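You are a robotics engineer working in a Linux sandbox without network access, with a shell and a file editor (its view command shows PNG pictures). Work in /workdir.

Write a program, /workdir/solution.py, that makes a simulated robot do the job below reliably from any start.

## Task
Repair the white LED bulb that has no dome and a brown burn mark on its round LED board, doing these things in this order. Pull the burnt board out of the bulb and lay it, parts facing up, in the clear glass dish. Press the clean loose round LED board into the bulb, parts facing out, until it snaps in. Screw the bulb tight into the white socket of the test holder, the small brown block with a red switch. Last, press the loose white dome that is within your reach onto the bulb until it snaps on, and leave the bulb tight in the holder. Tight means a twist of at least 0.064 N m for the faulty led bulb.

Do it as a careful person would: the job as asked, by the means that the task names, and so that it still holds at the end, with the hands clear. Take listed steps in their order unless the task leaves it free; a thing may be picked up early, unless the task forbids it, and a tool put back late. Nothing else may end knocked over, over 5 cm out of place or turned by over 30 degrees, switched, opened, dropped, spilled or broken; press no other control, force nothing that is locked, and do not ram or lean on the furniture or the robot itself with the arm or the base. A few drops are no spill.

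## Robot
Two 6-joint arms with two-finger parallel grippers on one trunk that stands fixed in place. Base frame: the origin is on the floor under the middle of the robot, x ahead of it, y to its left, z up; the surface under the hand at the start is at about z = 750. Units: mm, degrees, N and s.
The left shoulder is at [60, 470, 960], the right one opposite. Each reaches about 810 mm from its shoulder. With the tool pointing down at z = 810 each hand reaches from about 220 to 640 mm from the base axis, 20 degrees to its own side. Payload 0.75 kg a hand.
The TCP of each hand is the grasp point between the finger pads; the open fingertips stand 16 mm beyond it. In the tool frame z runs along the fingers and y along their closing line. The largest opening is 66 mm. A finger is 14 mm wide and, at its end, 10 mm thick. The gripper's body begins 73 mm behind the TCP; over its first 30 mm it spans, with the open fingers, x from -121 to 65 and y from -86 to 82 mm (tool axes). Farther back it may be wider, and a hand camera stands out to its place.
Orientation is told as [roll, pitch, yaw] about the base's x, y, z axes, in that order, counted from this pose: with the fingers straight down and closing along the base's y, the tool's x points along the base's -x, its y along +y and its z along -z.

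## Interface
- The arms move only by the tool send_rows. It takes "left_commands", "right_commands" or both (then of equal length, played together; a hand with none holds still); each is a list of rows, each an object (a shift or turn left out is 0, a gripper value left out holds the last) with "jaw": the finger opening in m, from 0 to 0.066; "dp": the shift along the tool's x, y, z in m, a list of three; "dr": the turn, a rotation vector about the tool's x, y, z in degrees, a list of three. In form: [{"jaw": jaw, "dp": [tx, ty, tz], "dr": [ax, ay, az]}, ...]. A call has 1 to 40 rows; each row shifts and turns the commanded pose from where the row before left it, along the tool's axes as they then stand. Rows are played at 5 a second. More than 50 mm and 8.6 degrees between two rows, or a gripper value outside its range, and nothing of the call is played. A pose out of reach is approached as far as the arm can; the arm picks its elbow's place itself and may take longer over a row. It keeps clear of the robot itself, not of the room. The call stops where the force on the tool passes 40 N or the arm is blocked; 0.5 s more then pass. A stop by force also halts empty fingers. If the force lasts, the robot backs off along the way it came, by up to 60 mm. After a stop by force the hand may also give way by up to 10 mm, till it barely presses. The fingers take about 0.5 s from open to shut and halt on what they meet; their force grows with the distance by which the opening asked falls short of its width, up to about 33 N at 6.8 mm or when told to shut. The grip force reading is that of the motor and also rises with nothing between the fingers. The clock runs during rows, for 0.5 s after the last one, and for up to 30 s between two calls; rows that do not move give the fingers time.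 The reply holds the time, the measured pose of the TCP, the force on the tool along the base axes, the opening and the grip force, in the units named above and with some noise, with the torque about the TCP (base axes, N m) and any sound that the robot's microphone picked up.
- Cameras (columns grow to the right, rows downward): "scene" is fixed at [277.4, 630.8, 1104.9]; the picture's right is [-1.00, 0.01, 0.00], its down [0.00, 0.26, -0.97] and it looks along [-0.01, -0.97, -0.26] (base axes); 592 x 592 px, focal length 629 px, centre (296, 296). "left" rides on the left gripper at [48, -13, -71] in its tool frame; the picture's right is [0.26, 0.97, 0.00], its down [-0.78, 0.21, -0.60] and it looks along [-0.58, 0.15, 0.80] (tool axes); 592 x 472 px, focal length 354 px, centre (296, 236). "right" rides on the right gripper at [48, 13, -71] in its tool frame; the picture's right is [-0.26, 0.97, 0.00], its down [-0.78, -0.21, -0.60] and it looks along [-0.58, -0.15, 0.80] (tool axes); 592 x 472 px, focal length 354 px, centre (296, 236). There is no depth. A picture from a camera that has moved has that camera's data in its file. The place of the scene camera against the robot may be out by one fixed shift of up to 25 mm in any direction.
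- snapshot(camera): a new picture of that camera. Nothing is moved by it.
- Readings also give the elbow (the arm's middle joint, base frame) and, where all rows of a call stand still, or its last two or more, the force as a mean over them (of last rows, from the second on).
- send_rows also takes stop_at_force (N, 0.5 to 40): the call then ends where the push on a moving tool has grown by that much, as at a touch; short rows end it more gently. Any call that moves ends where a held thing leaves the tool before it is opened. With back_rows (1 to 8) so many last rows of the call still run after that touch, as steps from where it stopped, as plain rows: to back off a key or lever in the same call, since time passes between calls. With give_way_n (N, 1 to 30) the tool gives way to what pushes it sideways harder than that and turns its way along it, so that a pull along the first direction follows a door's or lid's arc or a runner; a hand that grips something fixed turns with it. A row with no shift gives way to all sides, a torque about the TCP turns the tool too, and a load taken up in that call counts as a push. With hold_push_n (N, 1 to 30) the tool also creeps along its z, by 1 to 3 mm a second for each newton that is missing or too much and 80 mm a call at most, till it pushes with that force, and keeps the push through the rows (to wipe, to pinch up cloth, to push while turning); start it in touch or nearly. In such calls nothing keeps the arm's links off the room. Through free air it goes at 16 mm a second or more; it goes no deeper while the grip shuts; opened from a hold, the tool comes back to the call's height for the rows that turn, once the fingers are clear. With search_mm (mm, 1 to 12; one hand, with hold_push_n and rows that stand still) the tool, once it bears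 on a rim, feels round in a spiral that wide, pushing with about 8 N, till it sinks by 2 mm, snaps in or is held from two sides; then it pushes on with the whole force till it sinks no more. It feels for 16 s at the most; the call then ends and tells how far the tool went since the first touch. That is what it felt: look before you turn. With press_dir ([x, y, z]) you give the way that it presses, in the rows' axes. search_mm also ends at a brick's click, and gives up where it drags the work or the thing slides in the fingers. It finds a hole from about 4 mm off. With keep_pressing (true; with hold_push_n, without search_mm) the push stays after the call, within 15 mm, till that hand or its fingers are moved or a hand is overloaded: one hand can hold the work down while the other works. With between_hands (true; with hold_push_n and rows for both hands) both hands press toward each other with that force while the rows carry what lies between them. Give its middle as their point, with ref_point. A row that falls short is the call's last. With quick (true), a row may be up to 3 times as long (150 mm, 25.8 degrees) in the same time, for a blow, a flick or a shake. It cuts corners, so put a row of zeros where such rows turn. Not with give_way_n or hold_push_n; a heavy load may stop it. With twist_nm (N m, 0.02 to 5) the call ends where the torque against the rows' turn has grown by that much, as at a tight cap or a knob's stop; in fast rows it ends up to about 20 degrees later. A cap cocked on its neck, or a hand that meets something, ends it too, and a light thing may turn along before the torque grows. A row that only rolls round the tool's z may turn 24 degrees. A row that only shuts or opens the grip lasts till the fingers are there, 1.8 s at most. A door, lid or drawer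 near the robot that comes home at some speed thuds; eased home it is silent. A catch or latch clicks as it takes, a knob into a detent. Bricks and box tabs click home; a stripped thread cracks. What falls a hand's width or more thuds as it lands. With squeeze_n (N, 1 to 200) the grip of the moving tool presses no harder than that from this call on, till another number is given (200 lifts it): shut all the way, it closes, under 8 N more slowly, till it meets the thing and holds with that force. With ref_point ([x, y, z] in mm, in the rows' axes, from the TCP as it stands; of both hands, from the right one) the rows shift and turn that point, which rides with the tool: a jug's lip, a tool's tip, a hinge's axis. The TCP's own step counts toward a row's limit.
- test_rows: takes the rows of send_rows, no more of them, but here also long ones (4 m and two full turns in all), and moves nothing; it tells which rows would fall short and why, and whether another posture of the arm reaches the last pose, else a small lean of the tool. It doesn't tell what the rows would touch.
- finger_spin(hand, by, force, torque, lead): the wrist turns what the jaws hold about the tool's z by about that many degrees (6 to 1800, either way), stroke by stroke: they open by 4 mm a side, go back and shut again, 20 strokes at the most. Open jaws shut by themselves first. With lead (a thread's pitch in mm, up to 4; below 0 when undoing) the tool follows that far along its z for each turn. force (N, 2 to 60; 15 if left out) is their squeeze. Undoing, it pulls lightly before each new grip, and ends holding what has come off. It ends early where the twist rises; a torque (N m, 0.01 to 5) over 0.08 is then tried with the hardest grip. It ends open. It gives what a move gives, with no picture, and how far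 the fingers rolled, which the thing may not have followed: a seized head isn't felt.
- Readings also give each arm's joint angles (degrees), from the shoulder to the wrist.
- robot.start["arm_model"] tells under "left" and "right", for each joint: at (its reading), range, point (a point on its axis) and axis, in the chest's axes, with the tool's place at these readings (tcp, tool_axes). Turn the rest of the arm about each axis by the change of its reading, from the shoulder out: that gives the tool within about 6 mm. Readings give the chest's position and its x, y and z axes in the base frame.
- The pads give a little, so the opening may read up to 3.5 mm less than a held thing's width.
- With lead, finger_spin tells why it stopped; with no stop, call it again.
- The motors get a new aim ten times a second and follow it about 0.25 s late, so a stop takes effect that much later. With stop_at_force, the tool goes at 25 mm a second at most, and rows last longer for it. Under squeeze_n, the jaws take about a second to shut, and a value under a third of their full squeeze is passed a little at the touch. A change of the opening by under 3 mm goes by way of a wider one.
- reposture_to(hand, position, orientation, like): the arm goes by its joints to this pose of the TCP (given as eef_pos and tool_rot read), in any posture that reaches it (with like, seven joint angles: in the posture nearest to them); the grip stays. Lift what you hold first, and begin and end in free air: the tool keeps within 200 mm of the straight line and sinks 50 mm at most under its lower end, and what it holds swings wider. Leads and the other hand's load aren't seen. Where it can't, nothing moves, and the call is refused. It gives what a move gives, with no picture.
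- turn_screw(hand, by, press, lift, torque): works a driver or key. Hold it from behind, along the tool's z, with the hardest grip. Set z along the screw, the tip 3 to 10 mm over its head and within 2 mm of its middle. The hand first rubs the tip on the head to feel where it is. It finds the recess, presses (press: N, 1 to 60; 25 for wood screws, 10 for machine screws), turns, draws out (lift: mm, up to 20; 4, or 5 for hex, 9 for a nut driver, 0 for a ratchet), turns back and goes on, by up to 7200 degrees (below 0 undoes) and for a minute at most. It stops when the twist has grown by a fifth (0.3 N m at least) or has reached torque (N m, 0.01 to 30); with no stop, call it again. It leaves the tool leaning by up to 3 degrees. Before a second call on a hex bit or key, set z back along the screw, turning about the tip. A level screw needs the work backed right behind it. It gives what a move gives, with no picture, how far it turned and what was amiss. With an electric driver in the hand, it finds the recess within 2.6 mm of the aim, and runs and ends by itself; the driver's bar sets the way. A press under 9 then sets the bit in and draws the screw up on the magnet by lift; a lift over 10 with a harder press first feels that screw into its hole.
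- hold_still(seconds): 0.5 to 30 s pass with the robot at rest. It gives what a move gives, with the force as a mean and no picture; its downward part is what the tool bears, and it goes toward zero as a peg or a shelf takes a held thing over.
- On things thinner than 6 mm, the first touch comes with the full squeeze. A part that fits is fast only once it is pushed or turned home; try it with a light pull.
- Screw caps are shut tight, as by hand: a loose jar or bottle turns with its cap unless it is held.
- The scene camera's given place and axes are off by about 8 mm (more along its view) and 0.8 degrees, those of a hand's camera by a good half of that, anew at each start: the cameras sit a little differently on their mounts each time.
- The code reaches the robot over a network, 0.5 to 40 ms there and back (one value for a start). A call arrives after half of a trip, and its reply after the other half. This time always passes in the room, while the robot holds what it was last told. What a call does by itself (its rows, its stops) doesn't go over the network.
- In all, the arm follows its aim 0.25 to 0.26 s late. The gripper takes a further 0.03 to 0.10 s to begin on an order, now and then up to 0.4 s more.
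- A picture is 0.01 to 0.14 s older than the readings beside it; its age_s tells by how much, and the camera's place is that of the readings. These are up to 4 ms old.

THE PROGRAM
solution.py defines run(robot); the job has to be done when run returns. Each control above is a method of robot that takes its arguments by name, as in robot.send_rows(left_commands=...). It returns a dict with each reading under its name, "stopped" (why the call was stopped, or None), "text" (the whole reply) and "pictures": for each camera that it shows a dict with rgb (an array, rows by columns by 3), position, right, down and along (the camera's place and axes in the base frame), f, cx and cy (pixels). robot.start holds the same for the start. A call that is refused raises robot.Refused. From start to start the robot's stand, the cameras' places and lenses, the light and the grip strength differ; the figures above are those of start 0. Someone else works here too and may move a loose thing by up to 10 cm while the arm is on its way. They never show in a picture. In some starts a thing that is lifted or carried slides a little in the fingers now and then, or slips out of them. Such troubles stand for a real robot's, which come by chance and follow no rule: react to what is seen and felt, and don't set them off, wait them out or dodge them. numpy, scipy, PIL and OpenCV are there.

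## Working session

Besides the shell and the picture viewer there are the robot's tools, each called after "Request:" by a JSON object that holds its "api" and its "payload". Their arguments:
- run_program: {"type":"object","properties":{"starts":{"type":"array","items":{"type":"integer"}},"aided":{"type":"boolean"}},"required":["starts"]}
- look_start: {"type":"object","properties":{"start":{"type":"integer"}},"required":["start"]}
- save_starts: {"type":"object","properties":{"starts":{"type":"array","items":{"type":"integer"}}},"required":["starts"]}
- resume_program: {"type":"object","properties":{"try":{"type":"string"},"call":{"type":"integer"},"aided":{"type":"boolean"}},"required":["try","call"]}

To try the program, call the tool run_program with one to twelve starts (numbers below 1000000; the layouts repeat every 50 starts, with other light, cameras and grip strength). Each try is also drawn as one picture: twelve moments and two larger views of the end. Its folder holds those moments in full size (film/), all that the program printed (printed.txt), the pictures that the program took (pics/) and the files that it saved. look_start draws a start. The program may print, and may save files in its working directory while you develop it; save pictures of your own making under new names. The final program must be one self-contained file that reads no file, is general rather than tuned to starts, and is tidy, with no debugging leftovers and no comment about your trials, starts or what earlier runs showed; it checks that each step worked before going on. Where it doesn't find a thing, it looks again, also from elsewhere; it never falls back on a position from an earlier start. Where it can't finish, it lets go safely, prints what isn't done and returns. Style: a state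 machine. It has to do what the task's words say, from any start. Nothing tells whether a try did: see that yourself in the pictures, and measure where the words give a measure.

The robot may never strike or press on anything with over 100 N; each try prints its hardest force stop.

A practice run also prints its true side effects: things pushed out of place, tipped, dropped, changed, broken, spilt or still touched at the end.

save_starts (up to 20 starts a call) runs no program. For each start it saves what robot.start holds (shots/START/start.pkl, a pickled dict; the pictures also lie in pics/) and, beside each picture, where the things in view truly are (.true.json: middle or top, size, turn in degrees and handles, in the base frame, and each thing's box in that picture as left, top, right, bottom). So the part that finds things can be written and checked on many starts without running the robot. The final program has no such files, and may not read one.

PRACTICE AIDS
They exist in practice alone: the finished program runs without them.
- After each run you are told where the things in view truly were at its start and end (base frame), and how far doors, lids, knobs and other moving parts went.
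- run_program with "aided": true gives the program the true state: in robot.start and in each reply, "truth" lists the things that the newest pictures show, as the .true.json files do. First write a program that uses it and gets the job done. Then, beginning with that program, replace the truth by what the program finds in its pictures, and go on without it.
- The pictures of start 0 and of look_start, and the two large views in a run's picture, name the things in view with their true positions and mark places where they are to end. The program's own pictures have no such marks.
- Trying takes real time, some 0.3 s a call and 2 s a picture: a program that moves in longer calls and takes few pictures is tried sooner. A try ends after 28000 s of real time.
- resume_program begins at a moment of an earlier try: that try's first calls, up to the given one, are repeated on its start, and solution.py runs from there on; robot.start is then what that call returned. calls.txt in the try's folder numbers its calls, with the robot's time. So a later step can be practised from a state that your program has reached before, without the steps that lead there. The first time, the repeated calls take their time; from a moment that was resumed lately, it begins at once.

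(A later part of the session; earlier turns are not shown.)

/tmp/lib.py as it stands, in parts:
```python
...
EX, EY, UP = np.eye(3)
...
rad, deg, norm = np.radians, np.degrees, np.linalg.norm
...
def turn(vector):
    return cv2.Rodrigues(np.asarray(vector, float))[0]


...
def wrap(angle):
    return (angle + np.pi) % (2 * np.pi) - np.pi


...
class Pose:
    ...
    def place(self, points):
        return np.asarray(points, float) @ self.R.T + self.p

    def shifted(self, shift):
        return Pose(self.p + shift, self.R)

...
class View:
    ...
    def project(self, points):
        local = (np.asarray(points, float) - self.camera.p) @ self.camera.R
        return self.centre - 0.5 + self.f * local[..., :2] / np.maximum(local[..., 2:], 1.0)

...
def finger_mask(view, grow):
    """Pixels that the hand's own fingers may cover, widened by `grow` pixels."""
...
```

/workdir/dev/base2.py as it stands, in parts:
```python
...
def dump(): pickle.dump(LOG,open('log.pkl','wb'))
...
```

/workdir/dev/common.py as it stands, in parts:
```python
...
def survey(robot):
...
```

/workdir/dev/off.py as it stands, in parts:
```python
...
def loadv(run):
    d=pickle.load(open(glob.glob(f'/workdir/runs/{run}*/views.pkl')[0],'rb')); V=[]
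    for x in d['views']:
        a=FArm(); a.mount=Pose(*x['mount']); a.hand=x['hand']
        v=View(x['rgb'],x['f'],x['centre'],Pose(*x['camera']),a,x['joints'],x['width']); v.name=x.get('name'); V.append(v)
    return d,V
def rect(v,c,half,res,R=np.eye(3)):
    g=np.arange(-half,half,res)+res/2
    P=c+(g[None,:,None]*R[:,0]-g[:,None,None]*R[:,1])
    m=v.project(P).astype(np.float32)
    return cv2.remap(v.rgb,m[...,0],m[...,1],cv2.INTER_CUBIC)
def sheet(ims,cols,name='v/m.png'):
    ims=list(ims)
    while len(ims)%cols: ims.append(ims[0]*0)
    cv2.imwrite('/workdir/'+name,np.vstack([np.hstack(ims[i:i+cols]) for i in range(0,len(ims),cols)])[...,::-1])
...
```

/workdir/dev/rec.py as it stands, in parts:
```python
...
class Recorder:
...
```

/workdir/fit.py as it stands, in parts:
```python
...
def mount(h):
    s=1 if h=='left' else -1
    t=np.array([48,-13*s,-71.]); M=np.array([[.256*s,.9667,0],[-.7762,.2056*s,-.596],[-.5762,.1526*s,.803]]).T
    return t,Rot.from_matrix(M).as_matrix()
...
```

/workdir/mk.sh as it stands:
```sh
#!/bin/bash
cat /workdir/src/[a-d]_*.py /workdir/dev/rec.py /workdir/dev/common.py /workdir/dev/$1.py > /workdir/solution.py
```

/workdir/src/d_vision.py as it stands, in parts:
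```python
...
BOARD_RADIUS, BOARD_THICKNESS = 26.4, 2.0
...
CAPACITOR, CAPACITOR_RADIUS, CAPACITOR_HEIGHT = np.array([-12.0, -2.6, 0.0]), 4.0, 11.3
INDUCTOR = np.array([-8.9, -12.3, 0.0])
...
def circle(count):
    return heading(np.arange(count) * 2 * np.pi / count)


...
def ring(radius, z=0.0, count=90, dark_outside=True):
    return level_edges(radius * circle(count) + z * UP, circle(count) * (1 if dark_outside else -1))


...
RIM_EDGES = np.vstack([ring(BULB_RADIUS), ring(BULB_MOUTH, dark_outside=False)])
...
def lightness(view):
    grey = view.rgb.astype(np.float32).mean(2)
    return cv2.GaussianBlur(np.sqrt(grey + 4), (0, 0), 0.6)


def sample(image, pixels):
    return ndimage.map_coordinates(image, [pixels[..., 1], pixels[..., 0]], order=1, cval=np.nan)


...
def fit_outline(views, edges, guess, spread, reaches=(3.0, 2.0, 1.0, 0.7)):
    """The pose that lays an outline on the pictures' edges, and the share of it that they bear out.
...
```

View /workdir/v/m.png

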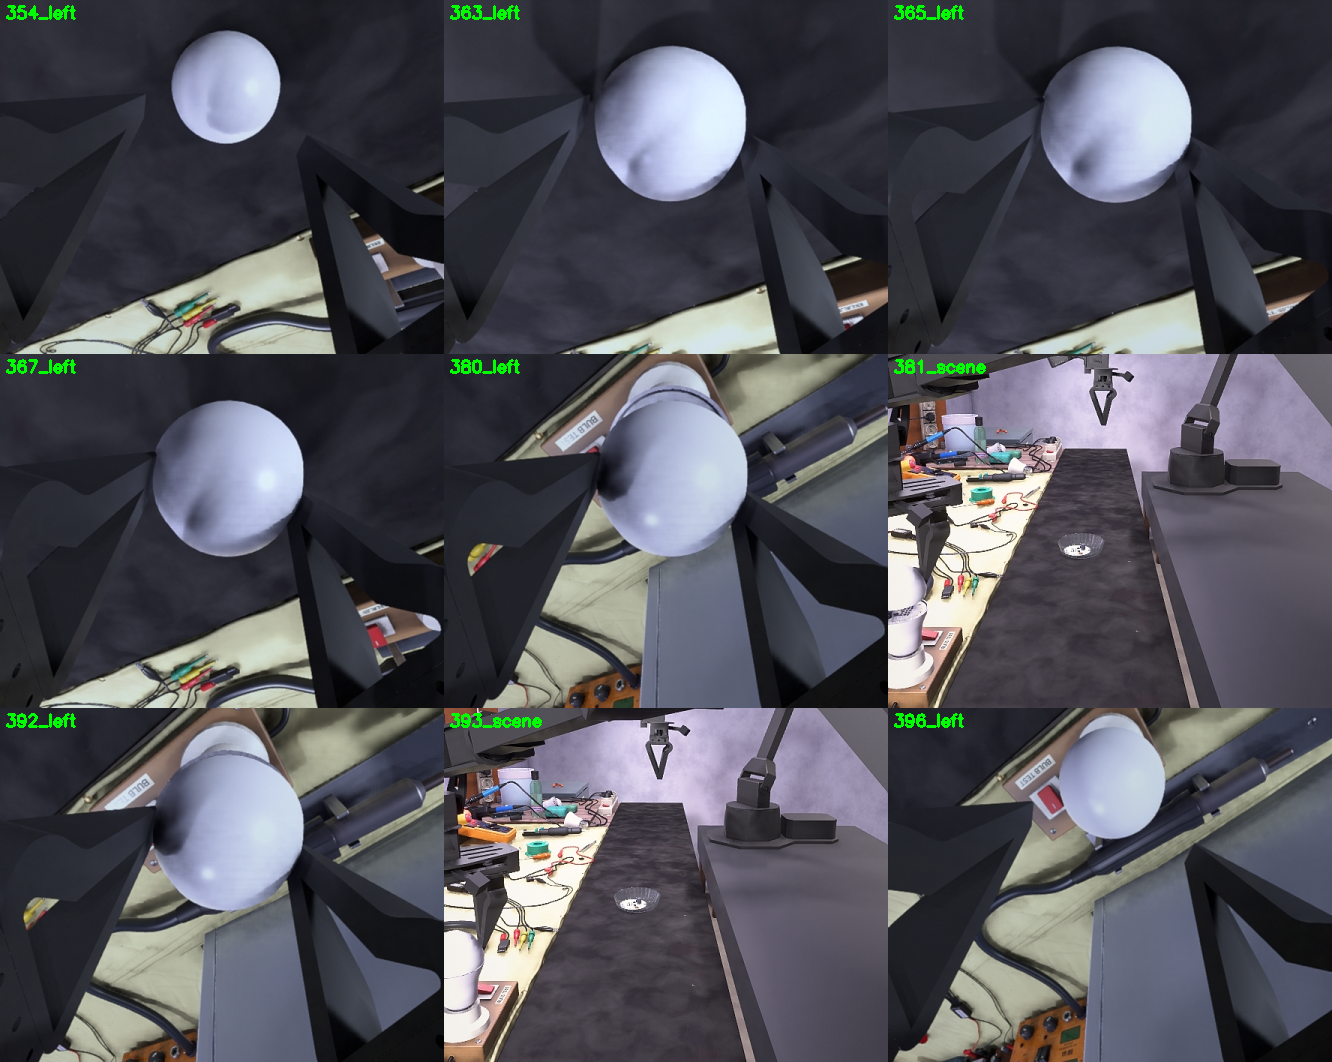

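```bash
cd /workdir; cat >> dev/rec.py <<'EOF'
def dump_views(views,table,T,name='views.pkl'):
    pickle.dump(dict(table=table,T=T,views=[dict(rgb=v.rgb,f=v.f,centre=v.centre,camera=(v.camera.p,v.camera.R),mount=(v.arm.mount.p,v.arm.mount.R),hand=v.arm.hand,joints=v.joints,width=v.width) for v in views]),open(name,'wb'))
EOF
cat > dev/e19.py <<'EOF'
def run(robot):
    robot=Recorder(robot); T0=dict(robot.T)
    rig,L,R,table,views=survey(robot)
    dump_views(views,table,robot.T)
EOF
./mk.sh e19; sed -i 's/^    print(.table.,c.table.*$/    print("table",round(c.table,1),np.median(c.errors).round(2),len(c.errors))/' dev/common.py; ./mk.sh e19
```

```text
(no output)
```

Request:
{"api": "run_program", "payload": {"starts": [6,7,8,9,10,11,12,13], "aided": true}}

```text
start 6: the program ran to its end; ended at 77 s after 63 calls; force stops 0; side effects: none; picture: runs/024_start6/film.png
truly, at the start (base frame, mm): faulty led bulb middle [320.0, -50.0, 786.0], turned -90.0 degrees; faulty led board middle [320.0, -50.0, 827.0], turned -90.0 degrees; glass dish middle [320.0, -250.0, 763.0], turned -90.0 degrees; bulb test holder middle [497.0, 119.0, 775.0], turned -90.0 degrees; bulb diffuser middle [310.0, 70.0, 768.0], turned -90.0 degrees; bulb test switch middle [496.0, 86.0, 778.0], turned to -12.0 degrees (shut -12.0, open 12.0); bulb test holder cord middle [491.0, 229.0, 767.0]; new led board middle [300.0, -150.0, 757.0], turned -90.0 degrees; hot air wand middle [574.0, 160.0, 780.0], turned 90.0 degrees; black crocodile clip middle [473.0, -139.0, 754.0], turned 176.0 degrees; bulb test holder plug middle [515.0, 302.0, 781.0], turned 0.0 degrees; green hook clip middle [489.0, -95.0, 753.0], turned 99.0 degrees; usb lead socket middle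 [527.0, -76.0, 754.0], turned 95.0 degrees; yellow hook clip middle [501.0, -93.0, 753.0], turned 96.0 degrees; red hook clip middle [515.0, -104.0, 753.0], turned 103.0 degrees; red lead plug middle [537.0, -105.0, 754.0], turned 104.0 degrees
truly, at the end (base frame, mm): faulty led bulb middle [320.0, -50.0, 786.0], turned -90.0 degrees; faulty led board middle [320.0, -50.0, 827.0], turned -90.0 degrees; glass dish middle [320.0, -250.0, 763.0], turned -90.0 degrees; bulb test holder middle [497.0, 119.0, 775.0], turned -90.0 degrees; bulb test holder plug middle [515.0, 302.0, 781.0], turned 0.0 degrees; new led board middle [300.0, -150.0, 757.0], turned -90.0 degrees; bulb test holder cord middle [491.0, 229.0, 767.0]; red tester clip middle [534.0, -448.0, 755.0], turned -98.0 degrees; black tester clip middle [546.0, -391.0, 755.0], turned -56.0 degrees; driver chip middle [483.0, -570.0, 751.0], turned -50.0 degrees; red probe plug middle [545.0, -476.0, 754.0], turned -98.0 degrees; black probe lead middle [546.0, -481.0, 754.0]; bulb diffuser middle [310.0, 70.0, 768.0], turned -90.0 degrees; black probe plug middle [574.0, -403.0, 754.0], turned -56.0 degrees; red probe lead middle [505.0, -588.0, 753.0]; black crocodile clip middle [473.0, -139.0, 754.0], turned 176.0 degrees
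truly, parts that move: bulb test switch turns from -12 (shut) to 12 (open) degrees: -12 at the start, -12 to -12 on the way, -12 at the end
table 750.6 0.26 2386
saved cal at call 63

start 7: the program ran to its end; ended at 77 s after 63 calls; force stops 0; side effects: none; picture: runs/024_start7/film.png
truly, at the start (base frame, mm): faulty led bulb middle [420.0, 0.0, 786.0], turned -90.0 degrees; faulty led board middle [420.0, 0.0, 827.0], turned -90.0 degrees; glass dish middle [420.0, -200.0, 763.0], turned -90.0 degrees; bulb test holder middle [597.0, 170.0, 775.0], turned -90.0 degrees; new led board middle [400.0, -100.0, 757.0], turned -90.0 degrees; bulb diffuser middle [410.0, 120.0, 768.0], turned -90.0 degrees; black crocodile clip middle [573.0, -89.0, 754.0], turned 176.0 degrees; green hook clip middle [589.0, -45.0, 753.0], turned 99.0 degrees; yellow hook clip middle [601.0, -43.0, 753.0], turned 96.0 degrees; red hook clip middle [615.0, -54.0, 753.0], turned 103.0 degrees; usb lead socket middle [627.0, -26.0, 754.0], turned 95.0 degrees; red lead plug middle [637.0, -55.0, 754.0], turned 104.0 degrees; green hook clip lead middle [671.0, -200.0, 752.0]; yellow hook clip lead middle [675.0, -197.0, 752.0]; bulb test switch middle [596.0, 136.0, 778.0], turned to -12.0 degrees (shut -12.0, open 12.0); red hook clip lead middle [684.0, -199.0, 752.0]
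truly, at the end (base frame, mm): faulty led bulb middle [420.0, 0.0, 786.0], turned -90.0 degrees; faulty led board middle [420.0, 0.0, 827.0], turned -90.0 degrees; glass dish middle [420.0, -200.0, 763.0], turned -90.0 degrees; bulb test holder middle [597.0, 170.0, 775.0], turned -90.0 degrees; bulb diffuser middle [410.0, 120.0, 768.0], turned -90.0 degrees; new led board middle [400.0, -100.0, 757.0], turned -90.0 degrees; bulb test holder cord middle [591.0, 279.0, 767.0]; driver chip middle [583.0, -520.0, 751.0], turned -50.0 degrees; red tester clip middle [634.0, -398.0, 755.0], turned -98.0 degrees; red probe lead middle [605.0, -538.0, 753.0]; black tester clip middle [646.0, -340.0, 755.0], turned -56.0 degrees; red probe plug middle [645.0, -426.0, 754.0], turned -98.0 degrees; black probe lead middle [646.0, -431.0, 754.0]
truly, parts that move: bulb test switch turns from -12 (shut) to 12 (open) degrees: -12 at the start, -12 to -12 on the way, -12 at the end
table 748.9 0.25 3036
saved cal at call 63

start 8: the program ran to its end; ended at 75 s after 63 calls; force stops 0; side effects: none; picture: runs/024_start8/film.png
truly, at the start (base frame, mm): faulty led bulb middle [320.0, 0.0, 786.0], turned -90.0 degrees; faulty led board middle [320.0, 0.0, 827.0], turned -90.0 degrees; glass dish middle [320.0, -200.0, 763.0], turned -90.0 degrees; bulb test holder middle [497.0, 169.0, 775.0], turned -90.0 degrees; new led board middle [300.0, -100.0, 757.0], turned -90.0 degrees; black crocodile clip middle [473.0, -89.0, 754.0], turned 176.0 degrees; green hook clip middle [489.0, -45.0, 753.0], turned 99.0 degrees; yellow hook clip middle [501.0, -43.0, 753.0], turned 96.0 degrees; red hook clip middle [515.0, -54.0, 753.0], turned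 103.0 degrees; bulb diffuser middle [310.0, 120.0, 768.0], turned -90.0 degrees; red lead plug middle [537.0, -55.0, 754.0], turned 104.0 degrees; usb lead socket middle [527.0, -26.0, 754.0], turned 95.0 degrees; green hook clip lead middle [571.0, -200.0, 752.0]; yellow hook clip lead middle [575.0, -197.0, 752.0]; red hook clip lead middle [584.0, -200.0, 752.0]; black crocodile clip lead middle [591.0, -183.0, 753.0]
truly, at the end (base frame, mm): faulty led bulb middle [320.0, 0.0, 786.0], turned -90.0 degrees; faulty led board middle [320.0, 0.0, 827.0], turned -90.0 degrees; glass dish middle [320.0, -200.0, 763.0], turned -90.0 degrees; bulb test holder middle [497.0, 169.0, 775.0], turned -90.0 degrees; bulb test holder cord middle [491.0, 279.0, 767.0]; driver chip middle [483.0, -520.0, 751.0], turned -50.0 degrees; bulb diffuser middle [310.0, 120.0, 768.0], turned -90.0 degrees; red tester clip middle [534.0, -398.0, 755.0], turned -98.0 degrees; black tester clip middle [546.0, -341.0, 755.0], turned -56.0 degrees; red probe plug middle [545.0, -426.0, 754.0], turned -98.0 degrees; black probe lead middle [546.0, -431.0, 754.0]; red probe lead middle [505.0, -538.0, 753.0]; new led board middle [300.0, -100.0, 757.0], turned -90.0 degrees; black probe plug middle [574.0, -353.0, 754.0], turned -56.0 degrees; bulb test switch middle [496.0, 136.0, 778.0], turned to -12.0 degrees (shut -12.0, open 12.0); red test probe middle [544.0, -554.0, 755.0], turned 97.0 degrees
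truly, parts that move: bulb test switch turns from -12 (shut) to 12 (open) degrees: -12 at the start, -12 to -12 on the way, -12 at the end
table 750.1 0.26 3077
saved cal at call 63

start 9: the program ran to its end; ended at 74 s after 63 calls; force stops 0; side effects: none; picture: runs/024_start9/film.png
truly, at the start (base frame, mm): faulty led bulb middle [420.0, 50.0, 786.0], turned -90.0 degrees; faulty led board middle [420.0, 50.0, 827.0], turned -90.0 degrees; glass dish middle [420.0, -150.0, 763.0], turned -90.0 degrees; bulb test holder middle [597.0, 220.0, 775.0], turned -90.0 degrees; new led board middle [400.0, -50.0, 757.0], turned -90.0 degrees; bulb diffuser middle [410.0, 170.0, 768.0], turned -90.0 degrees; black crocodile clip middle [573.0, -39.0, 754.0], turned 176.0 degrees; bulb test switch middle [596.0, 186.0, 778.0], turned to -12.0 degrees (shut -12.0, open 12.0); bulb test holder cord middle [591.0, 329.0, 767.0]; green hook clip middle [589.0, 5.0, 753.0], turned 99.0 degrees; yellow hook clip middle [601.0, 7.0, 753.0], turned 96.0 degrees; red hook clip middle [615.0, -4.0, 753.0], turned 103.0 degrees; bulb test holder plug middle [615.0, 402.0, 781.0], turned 0.0 degrees; usb lead socket middle [627.0, 24.0, 754.0], turned 95.0 degrees; red lead plug middle [637.0, -5.0, 754.0], turned 104.0 degrees; hot air wand middle [674.0, 260.0, 780.0], turned 90.0 degrees
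truly, at the end (base frame, mm): faulty led bulb middle [420.0, 50.0, 786.0], turned -90.0 degrees; faulty led board middle [420.0, 50.0, 827.0], turned -90.0 degrees; glass dish middle [420.0, -150.0, 763.0], turned -90.0 degrees; bulb test holder middle [597.0, 220.0, 775.0], turned -90.0 degrees; bulb diffuser middle [410.0, 170.0, 768.0], turned -90.0 degrees; bulb test holder cord middle [591.0, 329.0, 767.0]; bulb test holder plug middle [615.0, 402.0, 781.0], turned 0.0 degrees; driver chip middle [583.0, -470.0, 751.0], turned -50.0 degrees; red probe lead middle [605.0, -488.0, 753.0]; new led board middle [400.0, -50.0, 757.0], turned -90.0 degrees; bulb test switch middle [596.0, 186.0, 778.0], turned to -12.0 degrees (shut -12.0, open 12.0); red tester clip middle [634.0, -348.0, 755.0], turned -98.0 degrees; tweezers middle [579.0, -578.0, 755.0], turned 76.0 degrees; black probe lead middle [646.0, -381.0, 754.0]; red probe plug middle [645.0, -376.0, 754.0], turned -98.0 degrees; tweezer leaf middle [581.0, -591.0, 754.0], turned to -0.0 degrees (shut 0.0, open 4.0)
truly, parts that move: bulb test switch turns from -12 (shut) to 12 (open) degrees: -12 at the start, -12 to -12 on the way, -12 at the end; tweezer leaf turns from 0 (shut) to 4 (open) degrees: -0 at the start, -0 to -0 on the way, -0 at the end
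table 751.7 0.24 3093
saved cal at call 63

start 10: the program ran to its end; ended at 76 s after 63 calls; force stops 0; side effects: none; picture: runs/024_start10/film.png
truly, at the start (base frame, mm): faulty led bulb middle [370.0, 50.0, 786.0], turned -90.0 degrees; faulty led board middle [370.0, 50.0, 827.0], turned -90.0 degrees; glass dish middle [370.0, -150.0, 763.0], turned -90.0 degrees; bulb test holder middle [547.0, 219.0, 775.0], turned -90.0 degrees; new led board middle [350.0, -50.0, 757.0], turned -90.0 degrees; bulb diffuser middle [360.0, 170.0, 768.0], turned -90.0 degrees; black crocodile clip middle [523.0, -39.0, 754.0], turned 176.0 degrees; green hook clip middle [539.0, 5.0, 753.0], turned 99.0 degrees; yellow hook clip middle [551.0, 7.0, 753.0], turned 96.0 degrees; red hook clip middle [565.0, -4.0, 753.0], turned 103.0 degrees; red lead plug middle [587.0, -5.0, 754.0], turned 104.0 degrees; usb lead socket middle [577.0, 24.0, 754.0], turned 95.0 degrees; bulb test switch middle [546.0, 186.0, 778.0], turned to -12.0 degrees (shut -12.0, open 12.0); green hook clip lead middle [621.0, -150.0, 752.0]; yellow hook clip lead middle [625.0, -147.0, 752.0]; red hook clip lead middle [634.0, -150.0, 752.0]
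truly, at the end (base frame, mm): faulty led bulb middle [370.0, 50.0, 786.0], turned -90.0 degrees; faulty led board middle [370.0, 50.0, 827.0], turned -90.0 degrees; glass dish middle [370.0, -150.0, 763.0], turned -90.0 degrees; bulb test holder middle [547.0, 219.0, 775.0], turned -90.0 degrees; bulb diffuser middle [360.0, 170.0, 768.0], turned -90.0 degrees; bulb test holder cord middle [541.0, 329.0, 767.0]; bulb test holder plug middle [565.0, 402.0, 781.0], turned 0.0 degrees; driver chip middle [533.0, -470.0, 751.0], turned -50.0 degrees; red probe lead middle [555.0, -488.0, 753.0]; red tester clip middle [584.0, -348.0, 755.0], turned -98.0 degrees; bulb test switch middle [546.0, 186.0, 778.0], turned to -12.0 degrees (shut -12.0, open 12.0); black probe lead middle [596.0, -381.0, 754.0]; red probe plug middle [595.0, -376.0, 754.0], turned -98.0 degrees; tweezers middle [529.0, -578.0, 755.0], turned 76.0 degrees; black tester clip middle [596.0, -291.0, 755.0], turned -56.0 degrees; tweezer leaf middle [531.0, -591.0, 754.0], turned to -0.0 degrees (shut 0.0, open 4.0)
truly, parts that move: bulb test switch turns from -12 (shut) to 12 (open) degrees: -12 at the start, -12 to -12 on the way, -12 at the end; tweezer leaf turns from 0 (shut) to 4 (open) degrees: -0 at the start, -0 to -0 on the way, -0 at the end
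table 751.1 0.24 3355
saved cal at call 63

start 11: the program ran to its end; ended at 76 s after 63 calls; force stops 0; side effects: none; picture: runs/024_start11/film.png
truly, at the start (base frame, mm): faulty led bulb middle [370.0, 0.0, 786.0], turned -90.0 degrees; faulty led board middle [370.0, 0.0, 827.0], turned -90.0 degrees; glass dish middle [370.0, -200.0, 763.0], turned -90.0 degrees; bulb test holder middle [547.0, 169.0, 775.0], turned -90.0 degrees; bulb diffuser middle [360.0, 120.0, 768.0], turned -90.0 degrees; new led board middle [350.0, -100.0, 757.0], turned -90.0 degrees; black crocodile clip middle [523.0, -89.0, 754.0], turned 176.0 degrees; bulb test switch middle [546.0, 136.0, 778.0], turned to -12.0 degrees (shut -12.0, open 12.0); green hook clip middle [539.0, -45.0, 753.0], turned 99.0 degrees; yellow hook clip middle [551.0, -43.0, 753.0], turned 96.0 degrees; red hook clip middle [565.0, -54.0, 753.0], turned 103.0 degrees; red lead plug middle [587.0, -55.0, 754.0], turned 104.0 degrees; green hook clip lead middle [621.0, -200.0, 752.0]; yellow hook clip lead middle [625.0, -197.0, 752.0]; usb lead socket middle [577.0, -26.0, 754.0], turned 95.0 degrees; red hook clip lead middle [634.0, -200.0, 752.0]
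truly, at the end (base frame, mm): faulty led bulb middle [370.0, 0.0, 786.0], turned -90.0 degrees; faulty led board middle [370.0, 0.0, 827.0], turned -90.0 degrees; glass dish middle [370.0, -200.0, 763.0], turned -90.0 degrees; bulb test holder middle [547.0, 169.0, 775.0], turned -90.0 degrees; bulb diffuser middle [360.0, 120.0, 768.0], turned -90.0 degrees; bulb test holder plug middle [565.0, 352.0, 781.0], turned 0.0 degrees; bulb test holder cord middle [541.0, 279.0, 767.0]; new led board middle [350.0, -100.0, 757.0], turned -90.0 degrees; driver chip middle [533.0, -520.0, 751.0], turned -50.0 degrees; red tester clip middle [584.0, -398.0, 755.0], turned -98.0 degrees; black tester clip middle [596.0, -341.0, 755.0], turned -56.0 degrees; red probe lead middle [555.0, -538.0, 753.0]; red probe plug middle [595.0, -426.0, 754.0], turned -98.0 degrees; black probe lead middle [596.0, -431.0, 754.0]; bulb test switch middle [546.0, 136.0, 778.0], turned to -12.0 degrees (shut -12.0, open 12.0); black probe plug middle [624.0, -353.0, 754.0], turned -56.0 degrees
truly, parts that move: bulb test switch turns from -12 (shut) to 12 (open) degrees: -12 at the start, -12 to -12 on the way, -12 at the end
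table 749.3 0.24 3656
saved cal at call 63

start 12: the program ran to its end; ended at 77 s after 63 calls; force stops 0; side effects: none; picture: runs/024_start12/film.png
truly, at the start (base frame, mm): faulty led bulb middle [320.0, -50.0, 786.0], turned -90.0 degrees; faulty led board middle [320.0, -50.0, 827.0], turned -90.0 degrees; glass dish middle [320.0, -250.0, 763.0], turned -90.0 degrees; bulb test holder middle [497.0, 119.0, 775.0], turned -90.0 degrees; bulb diffuser middle [310.0, 70.0, 768.0], turned -90.0 degrees; bulb test switch middle [496.0, 86.0, 778.0], turned to -12.0 degrees (shut -12.0, open 12.0); new led board middle [300.0, -150.0, 757.0], turned -90.0 degrees; bulb test holder cord middle [491.0, 229.0, 767.0]; hot air wand middle [574.0, 160.0, 780.0], turned 90.0 degrees; black crocodile clip middle [473.0, -139.0, 754.0], turned 176.0 degrees; green hook clip middle [489.0, -95.0, 753.0], turned 99.0 degrees; usb lead socket middle [527.0, -76.0, 754.0], turned 95.0 degrees; yellow hook clip middle [501.0, -93.0, 753.0], turned 96.0 degrees; bulb test holder plug middle [515.0, 302.0, 781.0], turned 0.0 degrees; red hook clip middle [515.0, -104.0, 753.0], turned 103.0 degrees; red lead plug middle [537.0, -105.0, 754.0], turned 104.0 degrees
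truly, at the end (base frame, mm): faulty led bulb middle [320.0, -50.0, 786.0], turned -90.0 degrees; faulty led board middle [320.0, -50.0, 827.0], turned -90.0 degrees; glass dish middle [320.0, -250.0, 763.0], turned -90.0 degrees; bulb test holder middle [497.0, 119.0, 775.0], turned -90.0 degrees; bulb test holder plug middle [515.0, 302.0, 781.0], turned 0.0 degrees; new led board middle [300.0, -150.0, 757.0], turned -90.0 degrees; bulb test holder cord middle [491.0, 229.0, 767.0]; red tester clip middle [534.0, -448.0, 755.0], turned -98.0 degrees; black tester clip middle [546.0, -391.0, 755.0], turned -56.0 degrees; driver chip middle [483.0, -570.0, 751.0], turned -50.0 degrees; red probe plug middle [545.0, -476.0, 754.0], turned -98.0 degrees; black probe lead middle [546.0, -481.0, 754.0]; black probe plug middle [574.0, -403.0, 754.0], turned -56.0 degrees; bulb diffuser middle [310.0, 70.0, 768.0], turned -90.0 degrees; red probe lead middle [505.0, -588.0, 753.0]; black crocodile clip middle [473.0, -139.0, 754.0], turned 176.0 degrees
truly, parts that move: bulb test switch turns from -12 (shut) to 12 (open) degrees: -12 at the start, -12 to -12 on the way, -12 at the end
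table 750.5 0.24 2903
saved cal at call 63

start 13: the program ran to its end; ended at 75 s after 63 calls; force stops 0; side effects: none; picture: runs/024_start13/film.png
truly, at the start (base frame, mm): faulty led bulb middle [420.0, 0.0, 786.0], turned -90.0 degrees; faulty led board middle [420.0, 0.0, 827.0], turned -90.0 degrees; glass dish middle [420.0, -200.0, 763.0], turned -90.0 degrees; bulb test holder middle [597.0, 169.0, 775.0], turned -90.0 degrees; bulb diffuser middle [410.0, 120.0, 768.0], turned -90.0 degrees; new led board middle [400.0, -100.0, 757.0], turned -90.0 degrees; bulb test switch middle [596.0, 136.0, 778.0], turned to -12.0 degrees (shut -12.0, open 12.0); bulb test holder cord middle [591.0, 279.0, 767.0]; black crocodile clip middle [573.0, -89.0, 754.0], turned 176.0 degrees; green hook clip middle [589.0, -45.0, 753.0], turned 99.0 degrees; yellow hook clip middle [601.0, -43.0, 753.0], turned 96.0 degrees; hot air wand middle [674.0, 210.0, 780.0], turned 90.0 degrees; usb lead socket middle [627.0, -26.0, 754.0], turned 95.0 degrees; bulb test holder plug middle [615.0, 352.0, 781.0], turned 0.0 degrees; red hook clip middle [615.0, -54.0, 753.0], turned 103.0 degrees; red lead plug middle [637.0, -55.0, 754.0], turned 104.0 degrees
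truly, at the end (base frame, mm): faulty led bulb middle [420.0, 0.0, 786.0], turned -90.0 degrees; faulty led board middle [420.0, 0.0, 827.0], turned -90.0 degrees; glass dish middle [420.0, -200.0, 763.0], turned -90.0 degrees; bulb test holder middle [597.0, 169.0, 775.0], turned -90.0 degrees; bulb diffuser middle [410.0, 120.0, 768.0], turned -90.0 degrees; new led board middle [400.0, -100.0, 757.0], turned -90.0 degrees; bulb test holder plug middle [615.0, 352.0, 781.0], turned 0.0 degrees; bulb test holder cord middle [591.0, 279.0, 767.0]; driver chip middle [583.0, -520.0, 751.0], turned -50.0 degrees; red tester clip middle [634.0, -398.0, 755.0], turned -98.0 degrees; red probe lead middle [605.0, -538.0, 753.0]; black tester clip middle [646.0, -341.0, 755.0], turned -56.0 degrees; red probe plug middle [645.0, -426.0, 754.0], turned -98.0 degrees
truly, parts that move: bulb test switch turns from -12 (shut) to 12 (open) degrees: -12 at the start, -12 to -12 on the way, -12 at the end
table 749.9 0.24 2752
saved cal at call 63
```

```bash
cd /workdir; cat > t.py <<'EOF'
import sys; sys.path.insert(0,'dev')
from off import *
ims=[]
for s in range(6,14):
    d,V=loadv(f'024_start{s}'); T=d['T']
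    for name,h in (('glass dish',14),('faulty led bulb',72),('new led board',2),('bulb test holder',50)):
        c=np.array([*T[name]['centre'][:2],d['table']+h])
        if 'holder' in name: c[:2]+=[0,30]
        vs=[]
        for v in V:
            P=v.project(c+45*circle(12)); loc=(c-v.camera.p)@v.camera.R
            if loc[2]>0 and (P>0).all() and (P<[591,471]).all():
                m=finger_mask(v,2)[P[:,1].astype(int),P[:,0].astype(int)].mean()
                if m<.2: vs.append((norm(loc),v))
        vs.sort(key=lambda x:x[0]); print(s,name,[int(x[0]) for x in vs])
        for k in (0,1):
            ims.append(rect(vs[k][1],c,60,.75) if len(vs)>k else np.zeros((160,160,3),np.uint8))
sheet(ims,8)
EOF
python3 t.py
```

```text
6 glass dish [252, 254, 318, 350]
6 faulty led bulb [225]
6 new led board [228, 303, 331, 347]
6 bulb test holder [213, 242, 287, 293, 322, 365]
7 glass dish [274, 360]
7 faulty led bulb [180, 187, 234, 237, 242]
7 new led board [267, 287, 305, 318]
7 bulb test holder [304, 345, 382, 397]
8 glass dish [225, 266, 332]
8 faulty led bulb [216, 226]
8 new led board []
8 bulb test holder [310, 317, 330, 382]
9 glass dish [227, 253, 277, 298, 310, 323, 339, 349]
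9 faulty led bulb [163, 197, 204, 220, 241, 250]
9 new led board [213, 252, 260, 291, 306]
9 bulb test holder [397, 401]
10 glass dish [221, 279, 342]
10 faulty led bulb [196, 225, 239]
10 new led board [292, 301]
10 bulb test holder [307, 326, 357, 362]
11 glass dish [239, 265, 269, 304, 344]
11 faulty led bulb [222, 224]
11 new led board [242]
11 bulb test holder [316, 346, 355, 397]
12 glass dish [243, 333]
12 faulty led bulb [207]
12 new led board [214, 330]
12 bulb test holder [212, 241, 289, 296, 316, 363]
13 glass dish [251, 276, 287, 301, 345, 359, 369]
13 faulty led bulb [181, 187, 232, 241]
13 new led board [257, 296, 307, 310, 324]
13 bulb test holder [306, 349, 379, 402]
```

View /workdir/v/m.png

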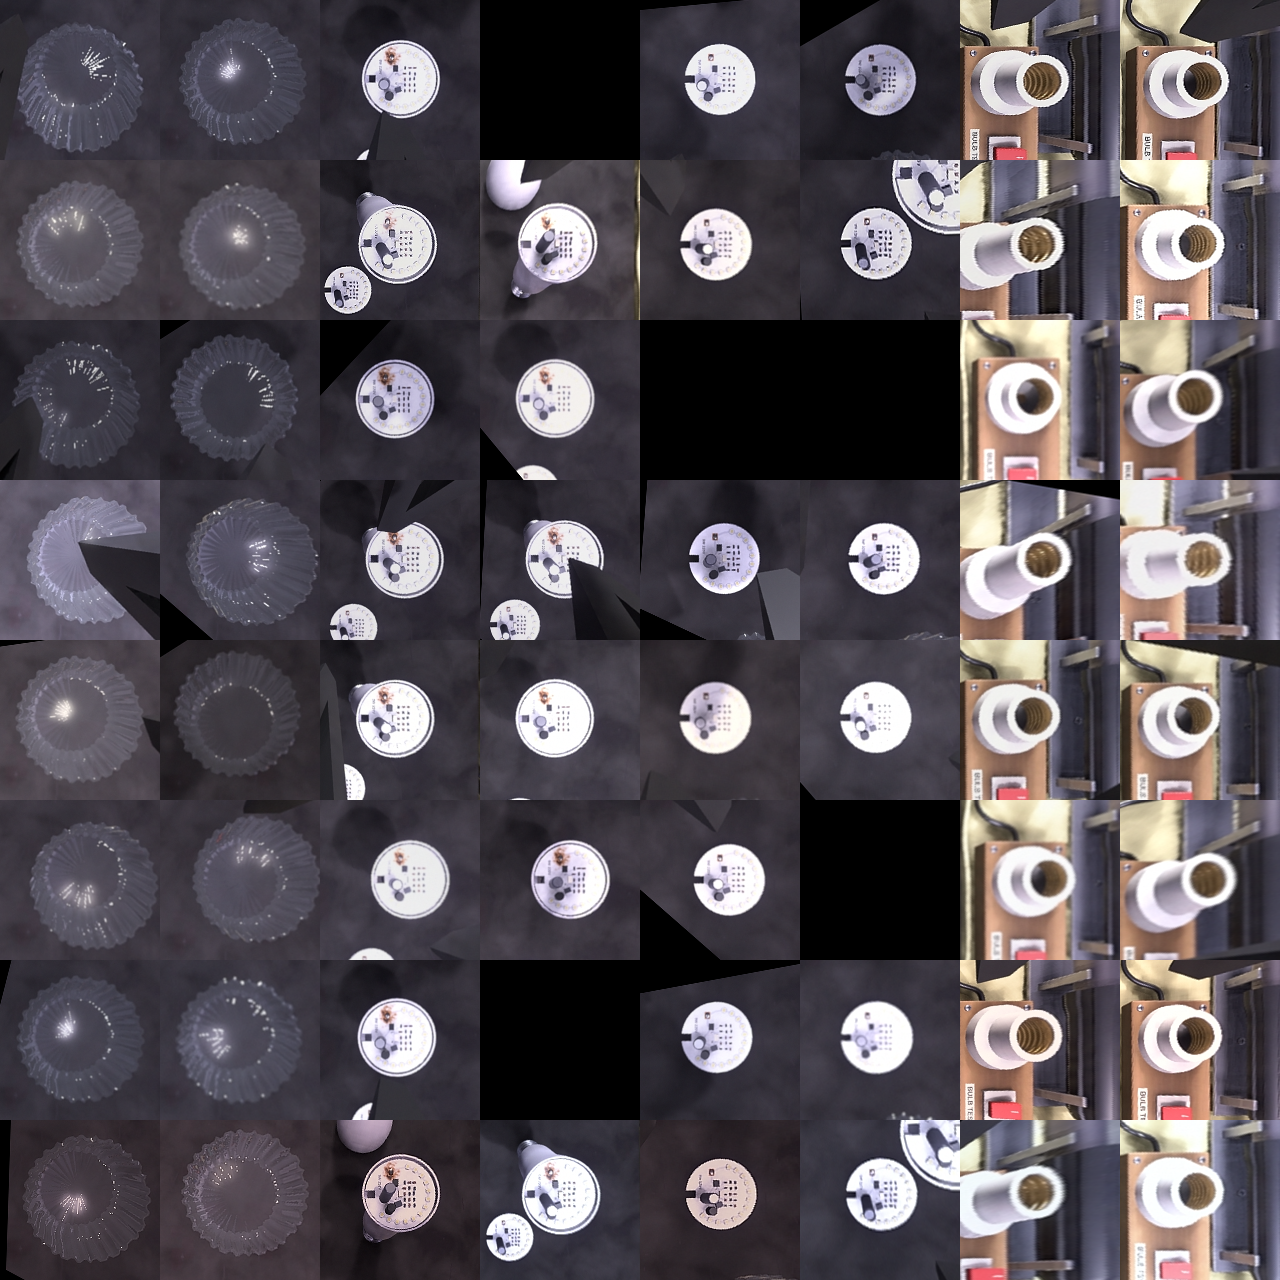

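```bash
cd /workdir; cat > t.py <<'EOF'
import sys; sys.path.insert(0,'dev')
from off import *
CELL=2.0
GRID=np.stack(np.meshgrid(np.arange(160,700,CELL),np.arange(-420,400,CELL),[0.],indexing='ij'),-1)[:,:,0]
def ring_scores(view,light,radius,z,soft=1e3):
    px=view.project(GRID+UP*z).astype(np.float32)
    top=cv2.remap(light,px[...,0],px[...,1],cv2.INTER_LINEAR,borderValue=np.nan)
    gx,gy=np.gradient(top); size=np.hypot(gx,gy); seen=np.isfinite(size)
    w=1/(size+0.1)/(1+(size/soft)**2)
    n=int(abs(radius)/CELL)+3; o=np.mgrid[-n:n+1,-n:n+1]*CELL; r=np.hypot(*o)
    band=np.exp(-.5*((r-abs(radius))/1.3)**2); band/=band.sum()
    f=lambda a,k: cv2.filter2D(np.nan_to_num(a).astype(np.float32),-1,k.astype(np.float32),borderType=cv2.BORDER_CONSTANT)
    return -np.sign(radius)*(f(gx*w,band*o[0]/np.maximum(r,1))+f(gy*w,band*o[1]/np.maximum(r,1))),f(seen,band)
K={'faulty led bulb':[(29.2,73)],'new led board':[(26.4,2)],'bulb diffuser':[(30.5,8)],'glass dish':[(44.5,24)],'bulb test holder':[(-14,50),(19.5,50),(28,31)]}
def peaks(m,n):
    m=m.copy(); out=[]
    for _ in range(n):
        i=np.unravel_index(m.argmax(),m.shape); out.append((GRID[i][:2],m[i])); m[norm(GRID-GRID[i],axis=2)<15]=-1
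    return out
for s in range(6,14):
    d,V=loadv(f'024_start{s}'); T=d['T']; t=time.time()
    Ls=[np.where(finger_mask(v,4),np.nan,cv2.GaussianBlur(lightness(v),(0,0),.8)) for v in V]
    for name,rings in K.items():
        c=np.array(T[name]['centre'][:2])+([0,30] if 'holder' in name else 0)
        tot=wt=0; single=[]
        for v,l in zip(V,Ls):
            sc=[ring_scores(v,l,r,d['table']+h,1.0 if 'dish' in name else 1e3) for r,h in rings]
            a=np.mean([x[0] for x in sc],0); w=np.mean([x[1] for x in sc],0)
            tot=tot+a*w**2; wt=wt+w**3
            i=np.unravel_index(norm(GRID[...,:2]-c,axis=2).argmin(),a.shape)
            if w[i]>.8:
                p=peaks(a,4); single.append(next((k for k,x in enumerate(p) if norm(x[0]-c)<12),9))
        p=peaks(tot/(wt+.5),3)
        print(s,name[-8:],' '.join(f"{norm(x[0]-c):4.0f}:{x[1]:.2f}" for x in p),single)
    print(time.time()-t)
EOF
python3 t.py
```

```text
6 led bulb    0:0.67   82:0.30  309:0.30 [0, 0]
6 ed board    0:0.81  224:0.51  269:0.46 [0, 0, 0, 0, 0]
6 diffuser    2:0.72  299:0.42  500:0.39 [0, 0]
6 ass dish    0:0.39  293:0.27  280:0.25 [0, 0, 0]
6 t holder    1:0.65  204:0.29  546:0.20 [0, 0, 0, 0, 0, 0, 0, 0]
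15.118258237838745
7 led bulb    3:0.79  248:0.28  262:0.25 [0, 0, 0, 0, 0]
7 ed board    4:0.80  221:0.49  267:0.48 [0, 0, 0, 0]
7 diffuser    2:0.79  297:0.46  222:0.42 [0, 0, 0, 0, 0, 0, 0]
7 ass dish    4:0.40  280:0.22  124:0.21 [0, 0]
7 t holder    4:0.63  213:0.20   36:0.18 [0, 0, 0, 0]
14.81690502166748
8 led bulb    4:0.73   95:0.28  515:0.25 [0, 0]
8 ed board    4:0.57  224:0.54  264:0.49 []
8 diffuser    4:0.75  295:0.45  264:0.41 [0]
8 ass dish    2:0.39  286:0.29  302:0.24 [0, 1, 0]
8 t holder    4:0.66  551:0.18  203:0.18 [0, 0, 0, 0, 0, 0]
14.575259447097778
9 led bulb    4:0.77  249:0.29  387:0.28 [0, 0, 0, 0]
9 ed board    4:0.80  221:0.52  272:0.46 [0, 0, 0, 0, 0, 0, 0]
9 diffuser    4:0.71  299:0.46  220:0.39 [0, 2, 9, 0, 0, 0, 0, 0]
9 ass dish    4:0.42  284:0.21  279:0.21 [0, 0, 0, 0, 0, 0]
9 t holder    3:0.65  206:0.20  120:0.18 [0, 0, 0, 0]
15.00438928604126
10 led bulb    4:0.78  394:0.32  295:0.31 [0, 0, 0, 0, 0]
10 ed board    4:0.76  224:0.53  264:0.49 [0, 0, 0]
10 diffuser    4:0.81  294:0.47  329:0.41 [0, 0, 0]
10 ass dish    3:0.44  283:0.26  268:0.22 [0, 0, 0]
10 t holder    6:0.66  211:0.22  354:0.18 [0, 0, 0, 0, 0]
14.454553365707397
11 led bulb    8:0.78  355:0.27  390:0.26 [0, 0, 0]
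11 ed board    6:0.79  225:0.52  274:0.48 [0, 0, 0]
11 diffuser    8:0.79  301:0.44  405:0.40 [0, 0, 0]
11 ass dish    8:0.45  277:0.26  290:0.24 [0, 0, 0, 0, 0]
11 t holder    7:0.64  201:0.23  152:0.17 [0, 0, 0, 0]
15.126713752746582
12 led bulb    3:0.64  310:0.31  271:0.29 [0]
12 ed board    3:0.80  224:0.55  264:0.48 [0, 0, 0, 0]
12 diffuser    3:0.65  295:0.43  493:0.40 [0]
12 ass dish    3:0.40  292:0.28  279:0.25 [0, 0]
12 t holder    4:0.65  206:0.24  267:0.19 [0, 0, 0, 0, 0, 0]
14.38105583190918
13 led bulb    4:0.79  372:0.31  243:0.30 [0, 0, 0, 0, 0]
13 ed board    4:0.81  229:0.49  269:0.45 [0, 0, 0, 0, 0, 0]
13 diffuser    4:0.79  293:0.44  216:0.41 [9, 0, 0, 0, 0, 0, 0]
13 ass dish    4:0.43  280:0.21  265:0.20 [0, 0, 0, 0, 0, 0]
13 t holder    8:0.63  209:0.20  125:0.17 [0, 0, 0, 0]
14.48876428604126
```

```bash
cd /workdir; cat > t.py <<'EOF'
import sys; sys.path.insert(0,'dev')
from off import *
DARK=np.array([CAPACITOR+UP*2,CAPACITOR+UP*5,INDUCTOR+UP*2,[-4,8.5,1],[-2.3,-7.5,1],[-22.5,0,0],[-7,17,0]])
FACE=np.vstack([r*circle(24) for r in (14,18,22)])
def yaw_scores(v,P):
    l=np.where(finger_mask(v,3),np.nan,v.rgb.astype(np.float32).mean(2))
    white=np.nanpercentile(sample(l,v.project(P.place(FACE))),70)
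    ya=rad(np.arange(0,360,4.))
    pts=np.array([P.place(DARK@turn(UP*a).T) for a in ya])
    return ya,1-np.nanmean(np.minimum(sample(l,v.project(pts))/white,1),1)
def brown(v,P,r):
    c=v.rgb.astype(np.float32); t=(c[...,0]-c[...,2])/(c[...,0]+c[...,2]+10)
    return np.mean(sample(t,v.project(P.place([-7,17,0]+r*circle(16)))))-np.median(sample(t,v.project(P.place(FACE))))
for s in range(6,14):
    d,V=loadv(f'024_start{s}'); T=d['T']
    for name,h,E in (('faulty led bulb',73,RIM_EDGES),('new led board',2,ring(BOARD_RADIUS)),('bulb diffuser',0,dome_edges)):
        c=np.array([*T[name]['centre'][:2],d['table']+h]); vs=[]
        for v in V:
            P=v.project(c+33*circle(12)); loc=(c-v.camera.p)@v.camera.R
            if loc[2]>0 and (P>0).all() and (P<[591,471]).all() and finger_mask(v,2)[P[:,1].astype(int),P[:,0].astype(int)].mean()<.1: vs.append(v)
        if not vs: continue
        P,sup=max((fit_outline(vs,E,Pose(c+[dx,dy,0]),np.array([3,3,1,.01,.01,.01])) for dx in(-4,0,4) for dy in (-4,0,4)),key=lambda x:x[1])
        print(s,name[-6:],(P.p-c).round(1),round(sup,2),end=' | ')
        P=P.shifted(-UP*(1.2 if h==73 else 0))
        for v in vs[:4]:
            ya,sc=yaw_scores(v,P); k=sc.argmax(); far=np.abs(wrap(ya-ya[k]))>rad(25)
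            print(f"{deg(wrap(ya[k])):.0f} {sc[k]:.2f}/{sc[far].max():.2f} b{brown(v,P,3.5)*100:.0f},{brown(v,P,5)*100:.0f}",end=' | ')
        print()
EOF
python3 t.py
```

```text
6 d bulb [ 0.7  0.6 -0.8] 0.99 | -4 0.57/0.24 b16,9 | 
6  board [0.2 0.3 0.3] 0.96 | 0 0.50/0.17 b1,0 | 4 0.69/0.30 b1,-0 | -4 0.44/0.26 b1,-0 | 4 0.57/0.25 b1,-0 | 
6 ffuser [ 1.8 -0.6  1.5] 1.0 | 60 0.24/0.23 b1,1 | 
7 d bulb [-2.1 -2.9 -0.3] 0.86 | 4 0.76/0.38 b17,11 | -4 0.64/0.39 b12,6 | -4 0.48/0.18 b9,4 | -4 0.55/0.30 b9,5 | 
7  board [-2.8 -2.8 -0.1] 0.73 | -4 0.34/0.11 b1,0 | 0 0.63/0.23 b1,-0 | 4 0.59/0.22 b1,-0 | 4 0.67/0.39 b1,-0 | 
7 ffuser [-2.5 -2.4  0.7] 0.84 | -24 0.08/0.07 b-0,-1 | 164 0.32/0.28 b2,2 | -4 0.05/0.03 b0,0 | -16 0.05/0.04 b-0,-0 | 
8 d bulb [-3.7  0.8 -0.2] 0.97 | -4 0.60/0.25 b22,16 | -4 0.44/0.19 b13,7 | 
9 d bulb [ 3.2  0.7 -0.3] 0.85 | -4 0.71/0.37 b13,8 | -4 0.60/0.34 b5,3 | -4 0.44/0.16 b8,3 | -4 0.56/0.31 b10,5 | 
9  board [3.1 1.  0.3] 0.93 | -4 0.31/0.11 b1,0 | 4 0.67/0.26 b0,-0 | -4 0.69/0.32 b2,-0 | -4 0.28/0.09 b0,0 | 
9 ffuser [3.  0.2 0.2] 0.82 | 24 0.11/0.09 b-1,-1 | 44 0.18/0.17 b1,1 | -4 0.05/0.02 b0,-0 | -16 0.26/0.25 b-1,-1 | 
10 d bulb [-3.9  1.1 -0.6] 0.97 | 4 0.66/0.28 b18,11 | -4 0.46/0.16 b14,7 | -4 0.59/0.25 b12,8 | -4 0.62/0.26 b15,10 | 
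10  board [-3.4  2.2  1.3] 0.92 | 0 0.58/0.29 b-3,-4 | -4 0.45/0.20 b0,0 | 
10 ffuser [-4.6  1.   0.9] 0.79 | -4 0.04/0.02 b-0,-0 | 24 0.02/0.02 b0,-0 | -8 0.02/0.01 b-0,-0 | 
11 d bulb [7.2 0.2 0.7] 0.95 | 0 0.68/0.30 b19,13 | -4 0.37/0.13 b11,6 | 
11  board [ 6.6 -0.3  1.1] 0.81 | -4 0.45/0.21 b1,-0 | 4 0.70/0.29 b1,0 | 
11 ffuser [ 6.5 -0.2  2. ] 0.87 | -4 0.20/0.18 b0,0 | -4 0.02/0.01 b-0,-0 | 
12 d bulb [-2.3  1.8 -0.1] 1.0 | 0 0.54/0.24 b15,9 | 
12  board [-2.   2.1  1.3] 0.73 | 0 0.47/0.15 b-0,-0 | -4 0.51/0.29 b1,-1 | 0 0.53/0.19 b0,-0 | 
12 ffuser [-2.5  1.2  1.8] 0.99 | 4 0.02/0.01 b-0,-0 | 
13 d bulb [ 0.3  4.5 -0.3] 0.89 | -4 0.78/0.43 b18,14 | 4 0.72/0.39 b17,11 | -4 0.51/0.23 b5,2 | -4 0.50/0.21 b5,3 | 
13  board [0.9 4.2 0.2] 0.94 | -4 0.37/0.15 b0,0 | -4 0.71/0.26 b1,-0 | 4 0.61/0.27 b2,0 | -4 0.37/0.12 b-0,-0 | 
13 ffuser [-0.6  3.6 -0.3] 0.77 | 36 0.19/0.18 b-0,-0 | 4 0.05/0.03 b-0,0 | -12 0.06/0.04 b-0,-0 | 0 0.09/0.07 b-1,-1 | 
```

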